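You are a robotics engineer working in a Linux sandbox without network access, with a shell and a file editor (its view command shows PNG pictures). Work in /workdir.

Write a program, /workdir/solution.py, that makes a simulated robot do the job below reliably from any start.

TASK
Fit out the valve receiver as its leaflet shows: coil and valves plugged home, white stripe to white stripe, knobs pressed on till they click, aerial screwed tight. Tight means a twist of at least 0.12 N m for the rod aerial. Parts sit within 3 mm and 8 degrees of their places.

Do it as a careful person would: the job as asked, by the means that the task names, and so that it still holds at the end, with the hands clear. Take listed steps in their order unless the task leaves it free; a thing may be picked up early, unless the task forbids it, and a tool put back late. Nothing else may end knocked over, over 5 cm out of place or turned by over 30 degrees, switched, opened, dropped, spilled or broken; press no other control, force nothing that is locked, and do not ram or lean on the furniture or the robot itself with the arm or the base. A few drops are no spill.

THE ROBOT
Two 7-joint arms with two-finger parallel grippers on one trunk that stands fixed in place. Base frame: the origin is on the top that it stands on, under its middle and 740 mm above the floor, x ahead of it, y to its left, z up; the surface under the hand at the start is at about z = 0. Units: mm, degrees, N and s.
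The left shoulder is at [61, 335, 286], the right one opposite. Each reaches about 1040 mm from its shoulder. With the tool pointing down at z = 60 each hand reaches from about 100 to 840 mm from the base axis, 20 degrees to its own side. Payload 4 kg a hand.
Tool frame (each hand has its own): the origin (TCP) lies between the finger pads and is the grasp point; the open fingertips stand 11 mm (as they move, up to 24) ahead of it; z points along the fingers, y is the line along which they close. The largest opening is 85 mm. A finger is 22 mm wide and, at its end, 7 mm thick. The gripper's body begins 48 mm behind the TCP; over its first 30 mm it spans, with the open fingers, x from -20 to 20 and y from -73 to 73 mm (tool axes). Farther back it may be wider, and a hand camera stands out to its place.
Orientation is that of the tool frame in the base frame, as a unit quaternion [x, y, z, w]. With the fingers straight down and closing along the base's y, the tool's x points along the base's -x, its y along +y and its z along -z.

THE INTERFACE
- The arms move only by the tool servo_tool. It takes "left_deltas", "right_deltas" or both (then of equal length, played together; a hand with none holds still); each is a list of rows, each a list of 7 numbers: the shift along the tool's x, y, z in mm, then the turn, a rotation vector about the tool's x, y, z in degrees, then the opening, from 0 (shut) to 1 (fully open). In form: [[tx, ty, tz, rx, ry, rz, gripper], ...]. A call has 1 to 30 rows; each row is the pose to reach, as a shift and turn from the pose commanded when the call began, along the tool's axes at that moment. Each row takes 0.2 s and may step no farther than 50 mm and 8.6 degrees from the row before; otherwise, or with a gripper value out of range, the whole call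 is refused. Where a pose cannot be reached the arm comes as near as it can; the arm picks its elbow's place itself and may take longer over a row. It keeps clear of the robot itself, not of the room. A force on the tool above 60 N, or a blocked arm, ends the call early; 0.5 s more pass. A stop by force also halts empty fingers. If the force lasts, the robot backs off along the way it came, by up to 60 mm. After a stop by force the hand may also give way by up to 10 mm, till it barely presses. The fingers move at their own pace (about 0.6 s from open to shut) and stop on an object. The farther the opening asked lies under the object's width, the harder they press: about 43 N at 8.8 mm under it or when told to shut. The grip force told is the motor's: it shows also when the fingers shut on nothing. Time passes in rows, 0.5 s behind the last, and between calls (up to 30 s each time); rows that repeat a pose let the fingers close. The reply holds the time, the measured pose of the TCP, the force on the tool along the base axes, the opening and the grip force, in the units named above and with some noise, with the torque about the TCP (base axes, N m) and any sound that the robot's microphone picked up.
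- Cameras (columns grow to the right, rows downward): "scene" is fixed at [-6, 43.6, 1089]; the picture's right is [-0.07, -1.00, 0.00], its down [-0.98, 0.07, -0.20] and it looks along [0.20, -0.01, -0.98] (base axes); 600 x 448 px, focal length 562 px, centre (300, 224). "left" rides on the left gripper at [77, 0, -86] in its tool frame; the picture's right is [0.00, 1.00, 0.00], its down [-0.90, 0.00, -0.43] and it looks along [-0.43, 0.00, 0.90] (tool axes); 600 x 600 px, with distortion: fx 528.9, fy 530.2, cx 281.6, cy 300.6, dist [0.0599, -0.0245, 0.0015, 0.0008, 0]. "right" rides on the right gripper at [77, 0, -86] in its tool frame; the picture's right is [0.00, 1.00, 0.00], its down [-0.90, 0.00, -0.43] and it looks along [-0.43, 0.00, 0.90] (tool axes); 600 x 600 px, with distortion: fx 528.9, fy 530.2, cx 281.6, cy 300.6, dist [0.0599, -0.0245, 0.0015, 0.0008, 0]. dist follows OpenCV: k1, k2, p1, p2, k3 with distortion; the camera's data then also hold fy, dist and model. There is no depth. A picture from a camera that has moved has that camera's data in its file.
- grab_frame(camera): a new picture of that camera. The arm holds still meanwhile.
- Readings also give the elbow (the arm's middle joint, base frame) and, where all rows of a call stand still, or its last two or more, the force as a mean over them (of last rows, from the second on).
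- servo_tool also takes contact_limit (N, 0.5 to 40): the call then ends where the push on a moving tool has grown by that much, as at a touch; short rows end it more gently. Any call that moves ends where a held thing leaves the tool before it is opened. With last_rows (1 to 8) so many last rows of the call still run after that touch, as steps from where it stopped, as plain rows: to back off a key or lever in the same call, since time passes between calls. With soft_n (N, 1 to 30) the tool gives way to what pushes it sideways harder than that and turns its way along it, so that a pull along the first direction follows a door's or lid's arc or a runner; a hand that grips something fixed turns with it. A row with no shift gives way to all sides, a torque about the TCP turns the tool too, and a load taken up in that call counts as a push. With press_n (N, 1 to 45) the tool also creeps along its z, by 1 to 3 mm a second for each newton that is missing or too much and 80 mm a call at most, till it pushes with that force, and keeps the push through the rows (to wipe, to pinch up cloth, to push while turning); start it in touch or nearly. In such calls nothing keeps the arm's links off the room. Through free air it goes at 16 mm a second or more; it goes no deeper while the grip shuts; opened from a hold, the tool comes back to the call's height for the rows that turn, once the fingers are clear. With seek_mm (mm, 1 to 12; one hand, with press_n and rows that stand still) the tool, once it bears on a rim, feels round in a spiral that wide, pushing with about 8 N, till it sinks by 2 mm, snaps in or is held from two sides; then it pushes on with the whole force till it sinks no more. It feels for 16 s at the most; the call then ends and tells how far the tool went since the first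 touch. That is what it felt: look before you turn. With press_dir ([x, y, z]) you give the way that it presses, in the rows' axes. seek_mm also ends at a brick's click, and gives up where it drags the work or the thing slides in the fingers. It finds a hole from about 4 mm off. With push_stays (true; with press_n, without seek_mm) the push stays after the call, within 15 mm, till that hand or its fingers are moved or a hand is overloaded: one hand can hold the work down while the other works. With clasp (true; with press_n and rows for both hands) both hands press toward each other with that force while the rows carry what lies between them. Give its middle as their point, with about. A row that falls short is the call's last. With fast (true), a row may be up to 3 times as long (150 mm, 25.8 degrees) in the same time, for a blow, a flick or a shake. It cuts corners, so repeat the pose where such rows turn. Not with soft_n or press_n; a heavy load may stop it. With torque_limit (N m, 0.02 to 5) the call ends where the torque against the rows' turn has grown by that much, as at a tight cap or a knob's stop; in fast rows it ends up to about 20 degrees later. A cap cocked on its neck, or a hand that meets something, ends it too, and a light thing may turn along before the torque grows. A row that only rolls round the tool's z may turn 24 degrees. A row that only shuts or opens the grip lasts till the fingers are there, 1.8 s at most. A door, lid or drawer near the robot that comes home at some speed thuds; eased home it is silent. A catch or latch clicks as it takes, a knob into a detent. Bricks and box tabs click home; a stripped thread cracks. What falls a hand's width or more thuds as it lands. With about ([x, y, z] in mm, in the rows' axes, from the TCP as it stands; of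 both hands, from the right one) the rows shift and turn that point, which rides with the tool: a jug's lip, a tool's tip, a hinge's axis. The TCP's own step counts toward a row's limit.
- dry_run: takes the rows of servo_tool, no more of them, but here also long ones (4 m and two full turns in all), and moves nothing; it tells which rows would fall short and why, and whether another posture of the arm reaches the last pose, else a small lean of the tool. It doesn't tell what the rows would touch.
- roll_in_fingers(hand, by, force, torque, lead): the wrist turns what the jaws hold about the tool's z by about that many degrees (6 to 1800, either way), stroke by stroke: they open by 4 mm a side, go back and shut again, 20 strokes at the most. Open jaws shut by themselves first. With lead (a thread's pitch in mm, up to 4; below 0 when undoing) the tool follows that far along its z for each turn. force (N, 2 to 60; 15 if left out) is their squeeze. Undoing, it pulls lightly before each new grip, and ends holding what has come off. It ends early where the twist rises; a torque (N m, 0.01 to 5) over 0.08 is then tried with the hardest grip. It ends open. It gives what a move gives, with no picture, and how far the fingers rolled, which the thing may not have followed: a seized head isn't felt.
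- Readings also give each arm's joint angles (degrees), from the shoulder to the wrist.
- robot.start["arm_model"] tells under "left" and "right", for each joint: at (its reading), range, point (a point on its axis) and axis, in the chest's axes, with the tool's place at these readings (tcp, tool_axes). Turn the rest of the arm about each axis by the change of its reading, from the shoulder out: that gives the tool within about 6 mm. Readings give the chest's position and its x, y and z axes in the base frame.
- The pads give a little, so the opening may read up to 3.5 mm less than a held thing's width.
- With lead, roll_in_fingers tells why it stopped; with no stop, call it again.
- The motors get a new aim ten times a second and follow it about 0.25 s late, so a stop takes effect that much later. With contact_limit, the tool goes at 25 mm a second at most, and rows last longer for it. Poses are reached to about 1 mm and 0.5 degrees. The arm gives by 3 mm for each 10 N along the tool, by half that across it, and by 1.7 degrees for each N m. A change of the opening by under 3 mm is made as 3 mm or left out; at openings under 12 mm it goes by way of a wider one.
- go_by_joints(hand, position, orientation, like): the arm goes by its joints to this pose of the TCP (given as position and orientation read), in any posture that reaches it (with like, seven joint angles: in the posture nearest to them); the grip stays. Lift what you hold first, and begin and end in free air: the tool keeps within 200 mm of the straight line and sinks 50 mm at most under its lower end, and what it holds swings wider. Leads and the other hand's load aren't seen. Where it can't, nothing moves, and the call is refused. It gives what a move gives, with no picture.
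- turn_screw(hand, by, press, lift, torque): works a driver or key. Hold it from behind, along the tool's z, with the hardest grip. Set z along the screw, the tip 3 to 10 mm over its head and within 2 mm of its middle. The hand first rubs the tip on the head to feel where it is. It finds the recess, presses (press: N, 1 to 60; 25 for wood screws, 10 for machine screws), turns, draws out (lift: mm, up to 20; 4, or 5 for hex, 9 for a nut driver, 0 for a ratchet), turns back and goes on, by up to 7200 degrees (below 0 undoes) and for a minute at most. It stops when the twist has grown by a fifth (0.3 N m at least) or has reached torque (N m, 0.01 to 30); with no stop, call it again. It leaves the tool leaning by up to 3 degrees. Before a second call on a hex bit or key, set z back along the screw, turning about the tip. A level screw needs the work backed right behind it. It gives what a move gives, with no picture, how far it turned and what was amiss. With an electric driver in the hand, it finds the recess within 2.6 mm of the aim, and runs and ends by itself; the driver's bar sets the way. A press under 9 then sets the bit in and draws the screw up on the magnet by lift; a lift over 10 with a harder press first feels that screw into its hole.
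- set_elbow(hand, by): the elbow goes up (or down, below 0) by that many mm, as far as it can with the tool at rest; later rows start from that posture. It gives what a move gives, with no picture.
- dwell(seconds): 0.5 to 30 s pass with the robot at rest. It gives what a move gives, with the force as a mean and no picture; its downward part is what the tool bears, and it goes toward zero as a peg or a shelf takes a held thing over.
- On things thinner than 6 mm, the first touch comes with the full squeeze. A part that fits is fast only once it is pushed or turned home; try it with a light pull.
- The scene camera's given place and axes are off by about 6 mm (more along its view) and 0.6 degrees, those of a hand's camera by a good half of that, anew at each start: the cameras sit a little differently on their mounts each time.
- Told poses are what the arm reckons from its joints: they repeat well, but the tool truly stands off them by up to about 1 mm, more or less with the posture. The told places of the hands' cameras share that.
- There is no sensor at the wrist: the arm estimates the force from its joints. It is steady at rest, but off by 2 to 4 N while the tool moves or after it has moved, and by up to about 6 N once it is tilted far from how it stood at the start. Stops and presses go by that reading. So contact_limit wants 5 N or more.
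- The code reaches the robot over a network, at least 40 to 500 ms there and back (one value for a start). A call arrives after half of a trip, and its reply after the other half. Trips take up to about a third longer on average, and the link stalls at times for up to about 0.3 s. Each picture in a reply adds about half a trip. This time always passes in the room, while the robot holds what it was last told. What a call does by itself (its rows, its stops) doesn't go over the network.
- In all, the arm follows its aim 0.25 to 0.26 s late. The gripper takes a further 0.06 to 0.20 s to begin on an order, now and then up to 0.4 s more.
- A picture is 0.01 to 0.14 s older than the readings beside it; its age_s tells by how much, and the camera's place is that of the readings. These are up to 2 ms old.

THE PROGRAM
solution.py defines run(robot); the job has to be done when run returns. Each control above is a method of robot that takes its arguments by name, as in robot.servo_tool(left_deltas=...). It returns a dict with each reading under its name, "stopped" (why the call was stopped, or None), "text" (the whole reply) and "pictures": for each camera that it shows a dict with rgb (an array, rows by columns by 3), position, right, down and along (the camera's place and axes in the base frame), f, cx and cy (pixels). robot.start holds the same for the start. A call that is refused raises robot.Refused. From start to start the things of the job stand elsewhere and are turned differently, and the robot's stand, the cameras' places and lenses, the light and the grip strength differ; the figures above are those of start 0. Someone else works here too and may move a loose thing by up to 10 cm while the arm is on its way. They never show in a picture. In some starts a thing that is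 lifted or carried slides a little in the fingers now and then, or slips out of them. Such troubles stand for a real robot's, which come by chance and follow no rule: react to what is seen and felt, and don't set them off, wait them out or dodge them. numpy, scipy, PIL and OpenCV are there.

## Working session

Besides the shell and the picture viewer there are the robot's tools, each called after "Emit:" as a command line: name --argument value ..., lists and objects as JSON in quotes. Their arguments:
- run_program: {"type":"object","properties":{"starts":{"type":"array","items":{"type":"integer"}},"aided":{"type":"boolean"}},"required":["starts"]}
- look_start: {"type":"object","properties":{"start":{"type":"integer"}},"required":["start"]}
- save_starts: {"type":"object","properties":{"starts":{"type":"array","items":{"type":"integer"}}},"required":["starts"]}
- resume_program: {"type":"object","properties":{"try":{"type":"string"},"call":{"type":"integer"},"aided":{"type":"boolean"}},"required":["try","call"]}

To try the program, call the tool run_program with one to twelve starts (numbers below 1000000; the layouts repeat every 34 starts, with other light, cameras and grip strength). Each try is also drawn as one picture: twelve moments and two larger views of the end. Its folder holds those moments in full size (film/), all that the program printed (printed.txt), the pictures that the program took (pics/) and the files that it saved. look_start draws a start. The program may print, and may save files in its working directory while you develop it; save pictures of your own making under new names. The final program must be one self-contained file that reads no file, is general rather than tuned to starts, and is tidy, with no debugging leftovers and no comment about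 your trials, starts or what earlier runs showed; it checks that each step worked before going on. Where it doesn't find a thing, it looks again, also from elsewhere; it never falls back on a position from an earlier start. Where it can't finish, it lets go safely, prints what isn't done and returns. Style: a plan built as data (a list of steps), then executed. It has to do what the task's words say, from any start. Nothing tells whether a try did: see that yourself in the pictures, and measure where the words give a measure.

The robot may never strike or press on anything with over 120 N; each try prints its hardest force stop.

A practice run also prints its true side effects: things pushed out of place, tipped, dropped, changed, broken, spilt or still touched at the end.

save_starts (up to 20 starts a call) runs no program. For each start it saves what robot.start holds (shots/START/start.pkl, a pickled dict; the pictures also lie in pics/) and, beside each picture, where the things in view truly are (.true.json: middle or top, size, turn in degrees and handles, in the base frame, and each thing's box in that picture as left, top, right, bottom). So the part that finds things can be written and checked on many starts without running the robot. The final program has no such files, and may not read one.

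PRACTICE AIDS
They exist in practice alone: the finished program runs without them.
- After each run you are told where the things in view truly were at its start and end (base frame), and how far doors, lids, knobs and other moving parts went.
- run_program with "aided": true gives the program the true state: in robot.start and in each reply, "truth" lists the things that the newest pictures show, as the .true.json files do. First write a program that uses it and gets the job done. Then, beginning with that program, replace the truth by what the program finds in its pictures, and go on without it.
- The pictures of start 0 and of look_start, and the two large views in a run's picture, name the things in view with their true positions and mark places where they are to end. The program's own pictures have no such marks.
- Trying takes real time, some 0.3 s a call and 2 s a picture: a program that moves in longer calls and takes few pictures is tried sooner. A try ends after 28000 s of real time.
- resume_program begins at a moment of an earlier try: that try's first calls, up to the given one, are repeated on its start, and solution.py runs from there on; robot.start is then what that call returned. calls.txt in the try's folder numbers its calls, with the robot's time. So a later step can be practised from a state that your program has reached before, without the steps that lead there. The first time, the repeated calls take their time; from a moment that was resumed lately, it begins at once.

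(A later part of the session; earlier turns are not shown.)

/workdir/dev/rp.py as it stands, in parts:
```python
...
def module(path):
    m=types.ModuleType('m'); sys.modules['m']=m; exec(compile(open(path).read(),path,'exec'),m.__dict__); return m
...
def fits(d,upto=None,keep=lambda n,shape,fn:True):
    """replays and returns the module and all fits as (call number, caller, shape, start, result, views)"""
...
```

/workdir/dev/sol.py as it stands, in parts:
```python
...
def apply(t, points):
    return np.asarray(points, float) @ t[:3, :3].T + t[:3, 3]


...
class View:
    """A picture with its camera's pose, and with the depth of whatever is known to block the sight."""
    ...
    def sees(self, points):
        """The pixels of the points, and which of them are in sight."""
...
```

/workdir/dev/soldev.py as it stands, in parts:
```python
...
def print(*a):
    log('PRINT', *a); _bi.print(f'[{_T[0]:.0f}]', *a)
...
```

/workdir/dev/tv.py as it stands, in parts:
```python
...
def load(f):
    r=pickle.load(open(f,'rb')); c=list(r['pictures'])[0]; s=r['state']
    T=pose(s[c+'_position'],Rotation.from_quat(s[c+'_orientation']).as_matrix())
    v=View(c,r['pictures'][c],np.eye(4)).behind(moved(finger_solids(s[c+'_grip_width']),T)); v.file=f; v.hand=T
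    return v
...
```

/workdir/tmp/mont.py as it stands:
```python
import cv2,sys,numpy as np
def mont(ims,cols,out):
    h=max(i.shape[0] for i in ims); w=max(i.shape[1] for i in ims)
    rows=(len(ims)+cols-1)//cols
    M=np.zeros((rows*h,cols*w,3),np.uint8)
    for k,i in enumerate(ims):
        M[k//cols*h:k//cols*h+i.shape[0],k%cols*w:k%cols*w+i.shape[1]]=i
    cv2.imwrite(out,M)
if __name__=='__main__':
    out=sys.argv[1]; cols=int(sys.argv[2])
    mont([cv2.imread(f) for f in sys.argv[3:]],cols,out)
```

View /workdir/runs/024_start30/pics/000_scene.png

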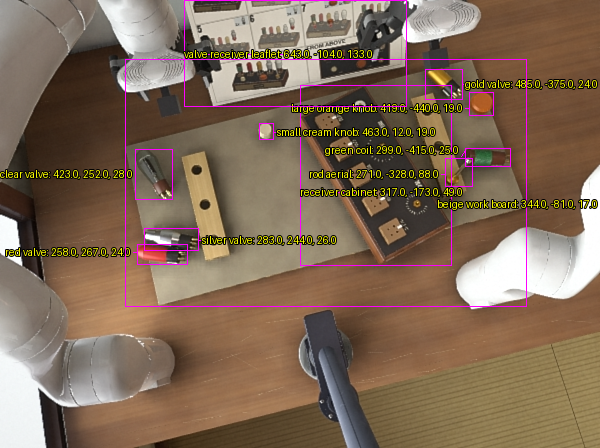

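```bash
cd /workdir; tmp/L 023 30 165 212 150 | grep -v "pic \|confirm [a-z]* [a-z]* True\|find " | cut -c1-160 | tail -42
```

```text
 165.8 #58 go_by l [349.7 35.3 310.] J [11 6 -4 118 -54 57 137] F [0.1 0.5 0.4] w 33.7 42.5 tz -0.01 
 165.8 stripe 72.5 0.29 [0.3 -0.6 57.5] [-1.2 1.8 -100.] [0.7 0.1 -1.6 -0.1 0.1 -0.1]
 165.8 inspect left [-0.1 -0.5 48.7] [0.4 1.4 -100.]
 171.1 #61 go_by r [344.7 -500.8 330.2] J [-30 3 2 99 0 78 0] F [0.7 0.1 -0.4] w 85.1 0.0 tz -0.12 
 174.8 #62 go_by l [187.6 -172.5 237.9] J [73 32 -5 77 3 72 159] F [0.6 0.9 -0.6] w 33.7 43.3 tz 0.07 
 174.8 check_slip left [0.7 48.4 45.3]
 174.8 confirm_cabinet 0.72 [316.3 -172.2 90.5 -0.4 0.2 15.4]
 176.3 #64 servo l [188.3 -172.6 179.3] J [74 35 -4 82 3 63 159] F [0.9 0.5 0.4] w 33.7 43.0 tz -0.01 
 176.3 check_slip left [1.7 44.1 45.3]
 176.3 confirm_cabinet 0.74 [316.3 -172. 90.4 -0.1 0.3 15.4]
 177.6 #66 servo l [188.2 -173.9 163.4] J [74 36 -4 83 3 61 159] F [0. 0.4 0.3] w 33.7 42.7 tz 0.01 
 180.3 #67 servo l [187.9 -173.3 149.] J [73 37 -4 84 4 59 159] F [-0.2 1.6 1.5] w 33.7 43.0 tz 0.04 {'cl': 6.0} STOP
 180.3 standing_proud left [-0.2 -0.2 9.2 -0.3 -0.1 -0.3]
 181.7 #68 servo l [187.8 -172.8 147.9] J [73 37 -4 84 3 59 159] F [-0.6 3.4 6.1] w 33.7 42.8 tz -0.01 
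 182.9 #69 servo l [187. -172.1 145.8] J [73 38 -5 84 3 60 159] F [-0.5 6.1 8.3] w 33.7 43.4 tz -0.03 
 184.1 #70 servo l [187.2 -172.1 144.9] J [73 38 -5 84 3 59 159] F [-0.8 6.3 9.1] w 33.7 42.9 tz -0.03 
 185.2 #71 servo l [187.1 -171.9 144.2] J [73 38 -5 84 3 59 159] F [0.1 6.6 10.7] w 33.7 43.3 tz -0.03 
 186.3 #72 servo l [187. -172.2 142.7] J [73 38 -5 84 3 59 159] F [-0.8 6.3 9.7] w 33.7 43.1 tz -0.1 
 187.3 #73 servo l [187. -172.3 142.3] J [73 38 -5 84 3 59 159] F [-0.8 7.1 12.] w 34.0 42.6 tz -0.16 
 188.3 #74 servo l [187.3 -172.6 142.6] J [73 38 -5 84 3 59 159] F [-0.2 4.8 6.1] w 33.7 43.0 tz -0.13 
 188.3 standing_proud left [-1. 1.3 2.8 0.5 0.4 -0.3]
 188.3 standing_proud left [-1. 1.3 2.8 0.5 0.4 -0.3]
 188.3 standing_proud left [-1. 1.3 2.8 0.5 0.4 -0.3]
 189.8 #75 servo l [186.9 -172.3 142.2] J [73 38 -5 84 4 59 159] F [-0.1 6.4 12.8] w 34.0 42.8 tz -0.19 
 191.2 #76 servo l [187.1 -172.4 141.6] J [73 38 -5 84 4 59 159] F [-0.3 7.9 17.4] w 34.0 42.9 tz -0.2 
 192.6 #77 servo l [187.2 -172.2 139.9] J [73 38 -5 85 4 58 159] F [-0.5 8.7 21.4] w 34.0 42.7 tz -0.24 
 194.0 #78 servo l [187.5 -172.8 137.8] J [73 38 -5 85 4 58 159] F [-0.1 9.2 22.9] w 34.0 43.0 tz -0.23 
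 195.4 #79 servo l [187.6 -173.3 136.4] J [73 38 -5 85 4 58 159] F [0.6 10.3 27.5] w 34.0 42.6 tz -0.2 
 197.0 #80 servo l [187.7 -173.5 136.5] J [73 38 -5 85 4 57 158] F [2.5 2.3 3.6] w 33.7 43.0 tz -0.17 
 198.0 #81 servo l [187.5 -173.5 135.5] J [73 38 -5 85 4 57 158] F [2. 1.5 0.3] w 45.9 0.2 tz 0.06 
 199.5 #82 servo l [188.1 -173.6 165.5] J [72 36 -6 83 4 62 158] F [1.4 -0.4 -1.2] w 45.9 0.1 tz -0.07 
 199.5 > press_down left green coil
 200.9 #83 servo l [188.2 -173.6 242.3] J [72 32 -5 75 3 73 159] F [0.8 -0.6 -0.3] w 45.9 0.2 tz 0.08 
 202.1 #84 servo l [188.3 -173. 241.8] J [72 32 -5 75 3 73 159] F [0.9 0.1 0.5] w 0.0 35.3 tz 0.13 
 211.0 #85 go_by l [188.6 -172.9 237.7] J [75 32 0 76 0 72 0] F [0.5 -0.3 1.2] w 0.0 35.8 tz 0.03 
 212.0 #86 servo l [188. -172.4 207.5] J [75 33 -1 80 0 67 -1] F [-1. 1. -0.1] w 0.0 34.6 tz 0.08 
```

```bash
cd /workdir && for s in 2 17; do grep -B3 -A0 "TROUBLE.*slipped" runs/023_start$s/log.txt | sed -E 's/ +/ /g' | cut -c1-150; done; cat dev/rp.py
```

```text
 461.4 #178 servo r [ 381.8 -399. 40.1] J [-15 32 -1 127 -4 22 118] F [0.3 0.8 1.8] w 30.0 41.8 tz -0.03 
 463.1 #179 servo r [ 381.9 -399.2 65.2] J [-14 28 -1 126 -4 27 117] F [-0.4 -0.5 -1.6] w 29.6 43.0 tz -0.22 
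 464.8 #180 servo r [ 380.9 -398.9 204. ] J [-15 11 -1 116 -2 54 115] F [-0.8 0. -3. ] w 0.0 33.0 tz -0.06 stopped in row 5 (right hand): the held thi
 464.8 TROUBLE the gold valve slipped out of the right hand
--
1218.0 #522 servo r [ 506. -360.9 38.6] J [ 9 40 19 107 -21 35 -157] F [-0.4 0.2 1. ] w 45.6 41.7 tz -0.11 
1219.7 #523 servo r [ 506.3 -361.2 63.9] J [ 10 38 20 106 -20 39 -158] F [-1.1 2.7 -0.4] w 28.3 2.1 tz -0.25 stopped in row 5 (right hand): the held t
1221.8 #524 servo r [ 506. -361.1 248.4] J [ 16 22 28 92 -11 68 -165] F [-1.3 0.6 -1.6] w 0.0 33.6 tz -0.12 
1221.8 TROUBLE the orange knob slipped out of the right hand
 601.0 #244 servo r [ 443.6 -148.2 42.9] J [ 18 50 0 88 -11 65 -107] F [-0.4 1.4 2.5] w 30.0 40.2 tz 0.19 
 602.9 #245 servo r [ 444.1 -147.8 67.7] J [ 18 47 0 87 -11 68 -107] F [1.1 2.2 1. ] w 30.0 39.0 tz 0.13 
 604.9 #246 servo r [ 443.3 -148.1 198.8] J [ 19 37 2 80 -11 85 -110] F [-0.1 2.4 2.5] w 0.0 30.0 tz 0.18 stopped in row 5 (right hand): the held thin
 604.9 TROUBLE the green coil slipped out of the right hand
--
 813.9 #329 servo l [115.2 66.3 39.3] J [ 72 29 -6 138 9 14 112] F [ 1.5 -1.6 1.1] w 29.6 40.0 tz 0.07 
 815.9 #330 servo l [115.7 65.8 64. ] J [ 70 24 -9 137 8 20 113] F [ 1.5 -0.9 0.6] w 29.6 40.4 tz -0.04 
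 817.9 #331 servo l [115. 65.8 226.9] J [ 61 1 -16 121 0 58 122] F [ 1.1 -1.6 1.2] w 0.0 28.9 tz -0.07 stopped in row 6 (left hand): the held thing le
 817.9 TROUBLE the red valve slipped out of the left hand
"""offline replay: exec(open) the run's own solution.py (or current dev source) against its recorded replies"""
import sys,pickle,glob,cv2,numpy as np,types,os
sys.path.insert(0,'/workdir/dev'); sys.path.insert(0,'/workdir/tmp')
from mont import mont
class Refused(Exception): pass
class End(BaseException): pass
class Replay:
    Refused=Refused
    def __init__(s,d,upto=None):
        s.d=d; r=pickle.load(open(d+'/rec.pkl','rb')); s.start=r['start']; s.calls=r['calls']; s.n=0; s.upto=upto or len(s.calls)
        s.files=sorted((f for f in glob.glob(d+'/pics/*.png') if not os.path.basename(f).startswith('000_')),key=lambda f:int(os.path.basename(f).split('_')[0])); s.k=0
    def __getattr__(s,name):
        def call(**k):
            if s.n>=s.upto: raise End
            n,a,r=s.calls[s.n]; s.n+=1
            if n!=name: print('DIVERGED at',s.n,n,name); raise End
            if isinstance(r,str): raise Refused(r)
            r=dict(r); r['pictures']={c:dict(p) for c,p in r['pictures'].items()}
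            for c,p in r['pictures'].items():
                p['rgb']=cv2.imread(s.files[s.k])[...,::-1]; s.k+=1
            return r
        return call
def module(path):
    m=types.ModuleType('m'); sys.modules['m']=m; exec(compile(open(path).read(),path,'exec'),m.__dict__); return m
def draw(m,shape,T,v,size=300,half=75,text=''):
    L=v.at(m.inverse(T)@v.pose); P,D=shape.edges(L.pose[:3,3]); uv,ok=L.sees(P)
    c0=np.array([[0,0,shape.middle]]); c=L.sees(c0)[0][0]; h=half*v.focal[0]/np.linalg.norm(L.pose[:3,3]-c0); s=size/2/h
    im=cv2.warpAffine(v.rgb[...,::-1].astype(np.uint8),np.array([[s,0,size/2-s*c[0]],[0,s,size/2-s*c[1]]]),(size,size),flags=cv2.INTER_CUBIC)
    for u,o in zip((uv-c)*s+size/2,ok): cv2.circle(im,(int(u[0]*8),int(u[1]*8)),3,(0,255,0) if o else (0,0,255),-1,cv2.LINE_AA,3)
    cv2.putText(im,text,(3,12),0,0.42,(0,255,255),1)
    return im
def fits(d,upto=None,keep=lambda n,shape,fn:True):
    """replays and returns the module and all fits as (call number, caller, shape, start, result, views)"""
    m=module(d+'/solution.py'); R=Replay(d,upto); out=[]; f0=m._fit0
    def f(shape,start,views,*a,**k):
        r=f0(shape,start,views,*a,**k); fr=sys._getframe(2); names=[]
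        while fr and len(names)<4: names.append(fr.f_code.co_name); fr=fr.f_back
        fn='<'.join(names)
        if keep(R.n,shape,fn): out.append((R.n,fn,shape,start,r,views))
        return r
    m._fit0=f; m._bi=types.SimpleNamespace(print=lambda *a:None)
    try: m.run(R,save=False)
    except End: pass
    return m,out
if __name__=='__main__':
    d=sys.argv[1]; ns=[int(x) for x in sys.argv[2].split(',')]; name=sys.argv[3]; half=float(sys.argv[4]) if len(sys.argv)>4 else 70
    m,F=fits(d,max(ns),lambda n,s,fn:n in ns and name in getattr(s,'name','cab') and '_sc' not in fn)
    ims=[]
    for n in ns:
        c=[f for f in F if f[0]==n]
        if c:
            f=c[-1] if 'check_hold' not in c[-1][1] else max(c,key=lambda f:f[4].support)
            ims+=[draw(m,f[2],f[4].pose,v,400,half,f'#{n} {f[1][:24]} {f[4].support:.2f}') for v in f[4].views[-4:]]
    mont(ims,min(4,len(ims)),'/workdir/tmp/a.png')
```

```bash
cd /workdir && cat > tmp/t31.py <<'E'
import sys; sys.path.insert(0,'dev')
from rp import *
import pickle
d=sys.argv[1]
m,F=fits(d,None,lambda n,s,fn:fn.startswith('glimpse') or 'inspect<' in fn or 'genexpr>' in fn and 'inspect' in fn)
out=[]
ref=None
for n,fn,s,start,r,views in F:
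    if not fn.startswith('glimpse'): continue
    out.append((n,fn[:16],s.name,start,r.pose,r.support,views[0].pose,views[0].rgb.astype(np.uint8),views[0].blocked.astype(np.float16),views[0].focal,views[0].centre,views[0].distortion))
    px=lambda T,z: views[0].sees(m.apply(T,np.array([[0,0,z]])))[0][0]
    if 'inspect' in fn[:16]: ref=r; print(); print(d[-7:],s.name,n,f'{r.support:.2f}','vs hold',np.round(px(r.pose,0)-px(start,0),1),end=' | ')
    else: print(n,f'{r.support:.2f}',np.round(px(r.pose,0)-px(ref.pose,0),1),np.round(px(r.pose,20)-px(ref.pose,20),1),end=' | ')
pickle.dump(out,open('tmp/glimpse_'+d.split('_start')[1]+'.pkl','wb'))
E
(for s in 1 2 3; do python tmp/t31.py runs/023_start$s; done > tmp/o1.txt 2>&1 &  for s in 9 17; do python tmp/t31.py runs/023_start$s; done > tmp/o2.txt 2>&1; wait); cat tmp/o1.txt tmp/o2.txt | sed -E 's/ +/ /g; s/\[ /[/g; s/ \]/]/g'
```

```text
_start1 green coil 62 0.45 vs hold [0.9 -3.7] | 65 0.50 [-0.2 1.2] [-0. 1.] | 67 0.50 [-0.8 1.1] [-0.7 0.9] | 
_start1 red valve 119 0.61 vs hold [0.4 0.3] | 122 0.67 [-1. 0.1] [-1.3 -0.3] | 124 0.64 [-0.5 -0.6] [-0.7 -1.] | 
_start1 gold valve 176 0.59 vs hold [-1. 1.2] | 179 0.66 [0.9 -0.4] [0.9 -0.4] | 181 0.67 [1.1 -0.9] [1. -0.9] | 
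_start1 silver valve 240 0.63 vs hold [0.6 -1.5] | 245 0.63 [-0.8 1.8] [-1.3 3.7] | 
_start1 silver valve 277 0.63 vs hold [-0.1 -0.8] | 281 0.57 [-0.6 0.7] [-0.2 0.9] | 283 0.63 [0.5 -0.] [-0.8 -0.2] | 
_start1 clear valve 336 0.57 vs hold [1.2 -1.6] | 340 0.56 [0. -1.9] [-0.6 -2.2] | 342 0.56 [-0.1 -1.2] [-0.4 -1.1] | 
_start1 rod aerial 467 0.63 vs hold [-0.3 0.3] | 470 0.62 [-0.2 -0.] [-0.2 -0.3] | 472 0.60 [0. -0.5] [-0. -0.2] | 
_start2 green coil 62 0.44 vs hold [0.1 0.4] | 65 0.43 [2.9 -0.8] [3.5 -0.6] | 67 0.42 [1.7 0.5] [2. 0.9] | 
_start2 red valve 117 0.60 vs hold [0.2 1.] | 121 0.58 [-1.7 -4.6] [-1.3 -4.] | 123 0.51 [-0.7 -5.4] [-1.7 -6.5] | 
_start2 red valve 132 0.60 vs hold [0.9 4.6] | 135 0.58 [0.3 -5.7] [0.5 -6.2] | 
_start2 red valve 144 0.58 vs hold [2.1 1.4] | 148 0.61 [-1. 0.2] [-0.8 0.3] | 150 0.54 [-0.1 2.] [0.1 2.2] | 
_start2 gold valve 229 0.64 vs hold [0.9 2.] | 233 0.65 [0.8 0.2] [0.6 -0.2] | 235 0.66 [0.5 -0.] [0.4 -0.4] | 
_start2 silver valve 288 0.58 vs hold [0.5 3.3] | 291 0.61 [-1.8 -0.4] [-2.2 0.5] | 293 0.55 [-1.2 -0.7] [-1. -0.4] | 
_start2 clear valve 341 0.51 vs hold [0.9 0.7] | 345 0.51 [2.9 -1.1] [2. 0.6] | 347 0.50 [2.7 -1.] [2. 0.9] | 
_start2 clear valve 451 0.56 vs hold [1.2 -1.1] | 456 0.53 [-1.7 3.1] [-1.2 3.4] | 458 0.59 [0.2 0.] [0.4 0.2] | 
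_start2 rod aerial 620 0.47 vs hold [0.3 4.] | 623 0.63 [-0.1 -0.1] [-0.1 -1.2] | 625 0.68 [0.8 -0.5] [0.7 -0.8] | 
_start2 rod aerial 637 0.61 vs hold [0.5 2.4] | 640 0.65 [-0.2 0.4] [-0.1 -0.1] | 642 0.54 [0.9 -0.3] [-0.6 -0.1] | 
_start2 rod aerial 651 0.58 vs hold [1.2 2.4] | 654 0.65 [-0.3 0.9] [-0.2 -0.1] | 656 0.54 [-1.9 0.3] [-1.5 -0.3] | 
_start3 green coil 60 0.40 vs hold [-3.2 -0.8] | 63 0.48 [4.3 -2.3] [4.3 -2.3] | 65 0.45 [3.1 -3.1] [2.9 -3.3] | 
_start3 red valve 116 0.59 vs hold [-2.3 -2.5] | 
_start3 red valve 150 0.59 vs hold [3.6 3.1] | 154 0.59 [-2.5 0.7] [-2.1 0.4] | 156 0.55 [-2.4 1.7] [-1.6 2.2] | 
_start3 gold valve 207 0.57 vs hold [-2. 0.1] | 211 0.59 [1.9 -0.3] [1.7 -0.5] | 213 0.58 [3.3 0.2] [2.8 0.1] | 
_start3 silver valve 265 0.56 vs hold [2.2 3.8] | 268 0.56 [-2.1 -2.1] [-1.5 -1.3] | 270 0.61 [-4.2 -0.4] [-3.8 2.] | 
_start3 silver valve 302 0.41 vs hold [16.4 0.7] | 306 0.47 [4.3 -2.4] [3.3 -2.2] | 308 0.44 [2.7 -1.1] [2. -1.1] | 
_start9 green coil 60 0.49 vs hold [1. -5.4] | 63 0.46 [0. 2.4] [0.4 2.9] | 65 0.48 [-0.5 1.8] [-0.1 1.8] | 
_start9 red valve 121 0.66 vs hold [1.4 -1.4] | 124 0.68 [-0.2 -0.4] [-0.3 -0.4] | 126 0.64 [0.2 -1.1] [0.3 -1.4] | 
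_start9 gold valve 170 0.67 vs hold [0.9 -2.] | 173 0.68 [0.6 -1.] [0.6 -1.5] | 175 0.66 [0.1 0.4] [0.2 0.] | 
_start9 silver valve 225 0.57 vs hold [3. -1.] | 228 0.63 [-0.6 0.7] [-0.5 1.3] | 230 0.55 [-1.8 0.2] [-2.3 0.7] | 
_start9 clear valve 273 0.56 vs hold [-1.2 -1.2] | 277 0.54 [3.8 0.9] [3.9 1.4] | 279 0.61 [1. 1.6] [1. 1.1] | 
_start9 rod aerial 421 0.63 vs hold [-0.6 2.1] | 425 0.62 [-1.1 0.6] [0.1 -0.2] | 427 0.71 [-0. 1.4] [-0.1 1.] | 
start17 green coil 294 0.46 vs hold [-0.8 -4.1] | 298 0.44 [-0.2 0.7] [0.1 0.5] | 300 0.46 [0.2 0.8] [0.8 0.7] | 
start17 red valve 378 0.66 vs hold [0.8 0.3] | 381 0.63 [0.9 -5.1] [1.2 -6.7] | 
start17 red valve 415 0.69 vs hold [-2. -2.8] | 419 0.64 [0.6 3.2] [0.8 3.4] | 421 0.68 [0.2 1.8] [0.4 1.8] | 
start17 gold valve 472 0.66 vs hold [1.1 0.8] | 476 0.61 [-1.8 1.2] [-1.3 1.1] | 478 0.65 [-1.1 3.] [-0.6 3.1] | 
start17 silver valve 529 0.54 vs hold [-3. 2.1] | 533 0.54 [-2. 6.8] [-2.4 6.4] | 
start17 silver valve 542 0.58 vs hold [2.3 3.] | 546 0.57 [-1.6 -0.5] [-1.4 -0.3] | 548 0.56 [-1.7 0.4] [-1.6 0.6] | 
start17 clear valve 598 0.59 vs hold [2.8 -1.2] | 602 0.57 [9.9 2.7] [6.6 3.4] | 
start17 clear valve 611 0.57 vs hold [1.5 -2.] | 615 0.55 [-0.1 1.4] [-0.2 1.4] | 617 0.52 [-0.7 2.2] [-0.7 2.1] | 
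start17 rod aerial 724 0.66 vs hold [0.6 2.8] | 727 0.62 [0.2 1.9] [0.1 1.6] | 729 0.60 [-0.6 0.6] [-0.6 0.5] | 
```

```bash
cd /workdir && python - <<'E'
import pickle,numpy as np
from scipy.spatial.transform import Rotation as R
np.set_printoptions(suppress=True,precision=2,linewidth=200)
for s in (3,9,17):
    C=pickle.load(open(f'runs/023_start{s}/rec.pkl','rb'))['calls']
    D=[];M=[];prev=None
    for n,k,r in C:
        if isinstance(r,str) or n=='dry_run': continue
        if n=='grab_frame':
            h=k['camera']; p=r['pictures'][h]
            if h+'_position' in r:
                D.append(np.r_[np.array(r[h+'_position'])-prev[h+'_position'],(R.from_quat(prev[h+'_orientation']).inv()*R.from_quat(r[h+'_orientation'])).as_rotvec(degrees=True)])
            src=r if h+'_position' in r else prev
            Q=R.from_quat(src[h+'_orientation']); M.append(np.r_[Q.inv().apply(np.array(p['position'])-src[h+'_position']),Q.inv().apply(p['along'])*57.3,Q.inv().apply(p['right'])*57.3])
        if 'left_position' in r: prev=r
        last=r
    print(s,list(C[2][2].keys()) if C[2][0]=='grab_frame' else '')
    if D: print('move between reply and picture',np.std(D,0),np.abs(D).max(0))
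    print('camera in tool',np.mean(M,0),np.std(M,0),np.abs(M-np.mean(M,0)).max(0))
print({k:v for k,v in p.items()}); print(prev['left_orientation'],prev['left_position'])
E
```

```text
3 
camera in tool [ 76.51  -0.11 -86.73 -24.65   0.01  51.73   0.04  57.3    0.01] [0.24 0.81 0.86 0.08 0.09 0.04 0.06 0.   0.09] [0.97 1.56 1.37 0.19 0.2  0.09 0.14 0.   0.19]
9 
camera in tool [ 76.54  -0.1  -86.74 -24.66  -0.02  51.72  -0.01  57.3    0.01] [0.24 0.82 0.9  0.05 0.07 0.03 0.05 0.   0.07] [0.74 1.3  2.2  0.13 0.22 0.06 0.12 0.01 0.25]
17 
camera in tool [ 76.55   0.   -86.86 -24.65   0.02  51.72   0.04  57.3   -0.01] [0.25 0.9  0.87 0.06 0.08 0.03 0.05 0.   0.08] [1.1  2.51 1.48 0.15 0.34 0.07 0.19 0.01 0.28]
{'position': array([344.7, -45. , 297.5]), 'right': array([ 0.71, -0.7 ,  0.  ]), 'down': array([-0.58, -0.59,  0.56]), 'along': array([-0.39, -0.4 , -0.83]), 'f': 528.9, 'cx': 281.6, 'cy': 300.6, 'fy': 530.2, 'dist': array([ 0.06, -0.02,  0.  ,  0.  ,  0.  ]), 'model': 'radial', 'age_s': 0.051}
[0.979, 0.203, 0.001, 0.002] [298.0, 432.6, 329.8]
```

```bash
cd /workdir && python - <<'E'
import pickle,numpy as np
from scipy.spatial.transform import Rotation as R
np.set_printoptions(suppress=True,precision=2,linewidth=200)
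for s in (3,9):
    C=pickle.load(open(f'runs/023_start{s}/rec.pkl','rb'))['calls']
    M={};prev=None
    for i,(n,k,r) in enumerate(C):
        if isinstance(r,str) or n=='dry_run': continue
        if n=='grab_frame':
            h=k['camera']; p=r['pictures'][h]
            Q=R.from_quat(prev[h+'_orientation']); M.setdefault((h,pn),[]).append(np.r_[Q.inv().apply(np.array(p['position'])-prev[h+'_position']),Q.inv().apply(p['along'])[:2]*57.3,Q.inv().apply(p['right'])[0]*57.3])
        if 'left_position' in r: prev=r; pn=n
    for k,m in M.items(): print(s,k,len(m),np.mean(m,0),np.std(m,0),np.abs(m-np.mean(m,0)).max(0))
print([ (k, v if k!='pictures' else '') for k,v in r.items()][:3]); print([list(r.keys()) for n,k,r in C if n=='grab_frame'][0],[r['text'] for n,k,r in C if n=='grab_frame'][0])
E
```

```text
3 ('left', 'go_by_joints') 41 [ 76.67  -0.99 -85.78 -24.65   0.02   0.02] [0.16 0.23 0.19 0.08 0.08 0.06] [0.43 0.67 0.42 0.19 0.15 0.11]
3 ('right', 'go_by_joints') 45 [ 76.41   0.6  -87.47 -24.66   0.     0.06] [0.18 0.19 0.14 0.08 0.08 0.06] [0.54 0.51 0.41 0.16 0.19 0.12]
3 ('right', 'servo_tool') 12 [ 76.24   0.64 -87.58 -24.61   0.03   0.08] [0.26 0.22 0.18 0.07 0.09 0.05] [0.7  0.51 0.36 0.1  0.19 0.09]
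3 ('left', 'servo_tool') 6 [ 76.72  -0.84 -85.94 -24.65   0.02   0.03] [0.11 0.08 0.14 0.04 0.12 0.04] [0.23 0.12 0.28 0.08 0.17 0.06]
9 ('left', 'go_by_joints') 30 [ 76.66  -1.   -85.81 -24.66  -0.     0.03] [0.18 0.2  0.22 0.05 0.07 0.04] [0.48 0.63 0.63 0.12 0.13 0.07]
9 ('right', 'go_by_joints') 34 [ 76.45   0.65 -87.54 -24.66  -0.02  -0.04] [0.23 0.22 0.19 0.05 0.05 0.05] [0.82 0.54 0.46 0.11 0.11 0.13]
9 ('right', 'servo_tool') 11 [ 76.39   0.54 -87.55 -24.66   0.02  -0.  ] [0.2  0.13 0.18 0.07 0.06 0.04] [0.37 0.28 0.42 0.12 0.11 0.08]
9 ('left', 'servo_tool') 8 [ 76.65  -0.87 -85.72 -24.65  -0.08  -0.03] [0.21 0.21 0.5  0.06 0.06 0.03] [0.43 0.38 1.19 0.11 0.15 0.04]
[('stopped', None), ('text', 't: 980.0\nleft_position: [351.5, 335.1, 330.0]\nleft_orientation: [1.0, 0.009, 0.0, 0.0]\nleft_force: [0.9, 0.4, -0.6]\nleft_ft_torque: [-0.09, 0.15, 0.13]\nleft_grip_width: 85.1\nleft_gripper_force: 0.0\nleft_joint angles: [2.4, -2.2, 3.5, 104.5, 0.2, 77.8, 0.1]\nleft_elbow: [44.0, 336.0, 706.3]\nright_position: [352.0, -504.4, 330.1]\nright_orientation: [0.964, -0.266, -0.001, 0.001]\nright_force: [1.0, 2.9, -0.3]\nright_ft_torque: [-0.38, 0.13, 0.09]\nright_grip_width: 25.0\nright_gripper_force: 0.1\nright_joint angles: [-28.0, 4.4, 3.2, 97.6, -0.1, 78.0, 0.3]\nright_elbow: [86.0, -350.0, 705.2]\nchest position: [0.1, 0.0, 285.7]\nchest axes: [[1.0, 0.0, 0.0], [0.0, 1.0, 0.0], [0.0, 0.0, 1.0]]'), ('t', 980.0)]
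['stopped', 'text', 'taken', 'pictures'] taken
```

```bash
cd /workdir && cat > tmp/t32.py <<'E'
import sys,pickle,numpy as np; sys.path.insert(0,'dev')
from rp import module
m=module('dev/sol.py')
def mk(g):
    v=m.View.__new__(m.View); v.camera='c'; v.pose=g[6]; v.rgb=g[7].astype(np.float32); v.blocked=g[8].astype(np.float32); v.focal,v.centre,v.distortion=g[9:12]; return v
for s in (1,2,3,9,17):
    for g in pickle.load(open(f'tmp/glimpse_{s}.pkl','rb')):
        v=mk(g); px=v.sees(m.apply(g[4],np.array([[0,0,0.]])))[0][0]
        if 'inspect' in g[1]: ref=px; print(f'\n{s} {g[2][:6]} {g[0]}',end=' ')
        else: print(np.round(px-ref,1),end=' ')
E
python tmp/t32.py | sed -E 's/ +/ /g; s/\[ /[/g; s/ \]/]/g' | paste - - 
```

```text
	1 green 62 [-0.1 0.2] [-0.2 0.1] 
1 red va 119 [-0.1 0.] [-0.3 0.1] 	1 gold v 176 [-0.1 -0.3] [0.1 0.1] 
1 silver 240 [1.3 1.2] 	1 silver 277 [-1.7 0.1] [0.1 -0.3] 
1 clear 336 [0.7 -0.4] [-0.5 -0.4] 	1 rod ae 467 [0. 0.3] [0.2 0.] 
2 green 62 [0.2 -0.1] [0. -0.3] 	2 red va 117 [-1.2 -3.3] [-0.3 -5.8] 
2 red va 132 [-0.5 -6.4] 	2 red va 144 [-0.4 0.1] [-0.2 0.9] 
2 gold v 229 [0.2 0.7] [0.1 0.6] 	2 silver 288 [0.1 -0.4] [-0.7 0.2] 
2 clear 341 [4.5 -2.] [4.6 -2.1] 	2 clear 451 [-1.7 1.1] [-0.1 0.5] 
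2 rod ae 620 [-0.3 0.7] [-0.3 0.5] 	2 rod ae 637 [-1. 0.4] [0.2 0.2] 
2 rod ae 651 [-0.7 0.7] [-1. 0.7] 	3 green 60 [1.3 -0.5] [1.3 -0.5] 
3 red va 116 	3 red va 150 [-2.4 -0.8] [-3.1 -0.2] 
3 gold v 207 [0.7 -0.2] [1.5 0.1] 	3 silver 265 [-1.8 -1.3] [-2.6 -0.3] 
3 silver 302 [3.7 -2.3] [1.6 -2.3] 	9 green 60 [-0.2 0.] [-0.3 0.4] 
9 red va 121 [-0. 0.1] [-0.2 0.5] 	9 gold v 170 [0.2 0.3] [-0. 0.5] 
9 silver 225 [-0.5 -0.8] [-1. -1.3] 	9 clear 273 [2.2 -0.2] [1. 0.3] 
9 rod ae 421 [-1.1 0.7] [0.2 0.5] 	17 green 294 [-1.3 -0.9] [-1.4 0.1] 
17 red va 378 [-0.2 -5.1] 	17 red va 415 [-0.4 0.5] [-0.6 0.3] 
17 gold v 472 [-1.4 0.3] [-0.8 0.3] 	17 silver 529 [-1.1 6.9] 
17 silver 542 [-1.1 -0.1] [-1.1 0.1] 	17 clear 598 [13.1 2.1] 
17 clear 611 [0.2 0.2] [0.3 0.4] 	17 rod ae 724 [-0. 0.3] [-0.2 0.1] 
```

```bash
cd /workdir && python - <<'E'
import pickle
for d in ('019_start4','019_start5'):
    C=pickle.load(open(f'runs/{d}/rec.pkl','rb'))['calls']
    first=True
    for i,(n,k,r) in enumerate(C):
        if n=='roll_in_fingers':
            p=C[i-1][2];h=k['hand']
            print(d,i+1,k if first else '',p[h+'_grip_width'],round(r['t']-p['t']),r[h+'_position'][2],[l for l in r['text'].split('\n') if not l.startswith(('left','right','chest','t:'))]); first=False
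E
sed -n 1630,1665p runs/019_start4/solution.py; ls runs | tail -30 | tr '\n' ' '; ls tmp/*.py | tr '\n' ' '; cat dev/mk.py
```

```text
019_start4 416 {'hand': 'right', 'by': 360, 'force': 30, 'torque': 0.17, 'lead': 1.0} 25.0 32 184.3 ['fingers rolled: 360.0', 'strokes: 4']
019_start4 418  14.1 32 183.2 ['fingers rolled: 360.0', 'strokes: 4']
019_start4 420  14.1 32 182.3 ['fingers rolled: 360.0', 'strokes: 4']
019_start4 422  13.4 32 181.0 ['fingers rolled: 360.0', 'strokes: 4']
019_start4 424  13.4 32 180.2 ['fingers rolled: 360.0', 'strokes: 4']
019_start4 426  13.4 38 178.7 ['fingers rolled: 333.0', 'strokes: 5', 'stopped: the twist at the wrist rose to the torque asked for']
019_start5 391 {'hand': 'right', 'by': 360, 'force': 30, 'torque': 0.17, 'lead': 1.0} 25.5 31 182.9 ['fingers rolled: 360.0', 'strokes: 4']
019_start5 393  13.5 33 182.4 ['fingers rolled: 360.0', 'strokes: 4']
019_start5 395  13.5 32 181.2 ['fingers rolled: 360.0', 'strokes: 4']
019_start5 397  13.5 32 181.0 ['fingers rolled: 360.0', 'strokes: 4']
019_start5 399  13.5 32 178.5 ['fingers rolled: 360.0', 'strokes: 4']
019_start5 401  13.5 38 178.2 ['fingers rolled: 351.0', 'strokes: 5', 'stopped: the twist at the wrist rose to the torque asked for']
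        if part in self.scene.seated:
            hand = min(self.fitters(part), key=lambda hand: apart(hand.pose, self.scene.seat(part))[0])
        else:
            hand = self.set_on_stud(part)
        grip = upright_over(hand, part, part.crown, 7)
        hand.withdraw(0)
        hand.other.park()
        hand.set_jaws(25)
        hand.travel(shift(z=60) @ grip, [grip])
        try:
            self.run_down(hand, part, grip)
            self.tighten(hand, part, grip)
        finally:
            hand.set_jaws(25)
        hand.withdraw(0)

    def run_down(self, hand, part, grip):
        """Roll the aerial down its thread, turn by turn, till it stiffens."""
        for turns in range(10):
            hand.settle(shift(z=max(0, 5 - turns)) @ grip, 15)
            reply = hand.command("roll_in_fingers", hand=hand.side, by=360, force=30, torque=0.17, lead=1.0)
            hand.opening = hand.width
            if "on nothing" in reply["text"]:
                self.scene.seated.remove(part)
                raise Trouble(f"the {part.name} is not on its stud")
            if turns >= 3 and (reply["strokes"] > 5 or "stopped" in reply["text"]):
                return

    def tighten(self, hand, part, grip):
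        """Turn the aerial on with the full grip till the fingers slip, and measure the twist that it takes."""
        twists = []
        for _ in range(24):
            hand.set_jaws(17)
            hand.settle(grip @ turn(z=-20))
            hand.set_jaws(0)
            if hand.width < 3:
016_start0 016_start1 016_start10 016_start11 016_start2 016_start3 016_start4 016_start5 016_start6 016_start7 016_start8 016_start9 017_start4 018_start4 019_start2 019_start3 019_start4 019_start5 020_start3 021_start3 022_start4 023_start0 023_start1 023_start17 023_start2 023_start3 023_start30 023_start6 023_start9 024_start30 tmp/e1.py tmp/e2.py tmp/e3.py tmp/ed.py tmp/mont.py tmp/ov.py tmp/sol_019.py tmp/t1.py tmp/t10.py tmp/t11.py tmp/t12.py tmp/t13.py tmp/t14.py tmp/t15.py tmp/t2.py tmp/t20.py tmp/t21.py tmp/t22.py tmp/t23.py tmp/t24.py tmp/t25.py tmp/t26.py tmp/t27.py tmp/t28.py tmp/t29.py tmp/t3.py tmp/t30.py tmp/t31.py tmp/t32.py tmp/t4.py tmp/t5.py tmp/t6.py tmp/t7.py tmp/t8.py tmp/t9.py import glob,sys
src=''.join(open(f).read() for f in sorted(glob.glob('/workdir/dev/s[0-9]_*.py')))
open('/workdir/dev/sol.py','w').write(src)
mode=sys.argv[1] if len(sys.argv)>1 else ''
dev=src+(f'\n_STOP_AFTER={int(sys.argv[2])}\n' if len(sys.argv)>2 else '')+open('/workdir/dev/wrap.py').read()
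open('/workdir/dev/soldev.py','w').write(dev)
if mode=='dev': open('/workdir/solution.py','w').write(dev)
if mode=='final': open('/workdir/solution.py','w').write(src)
```

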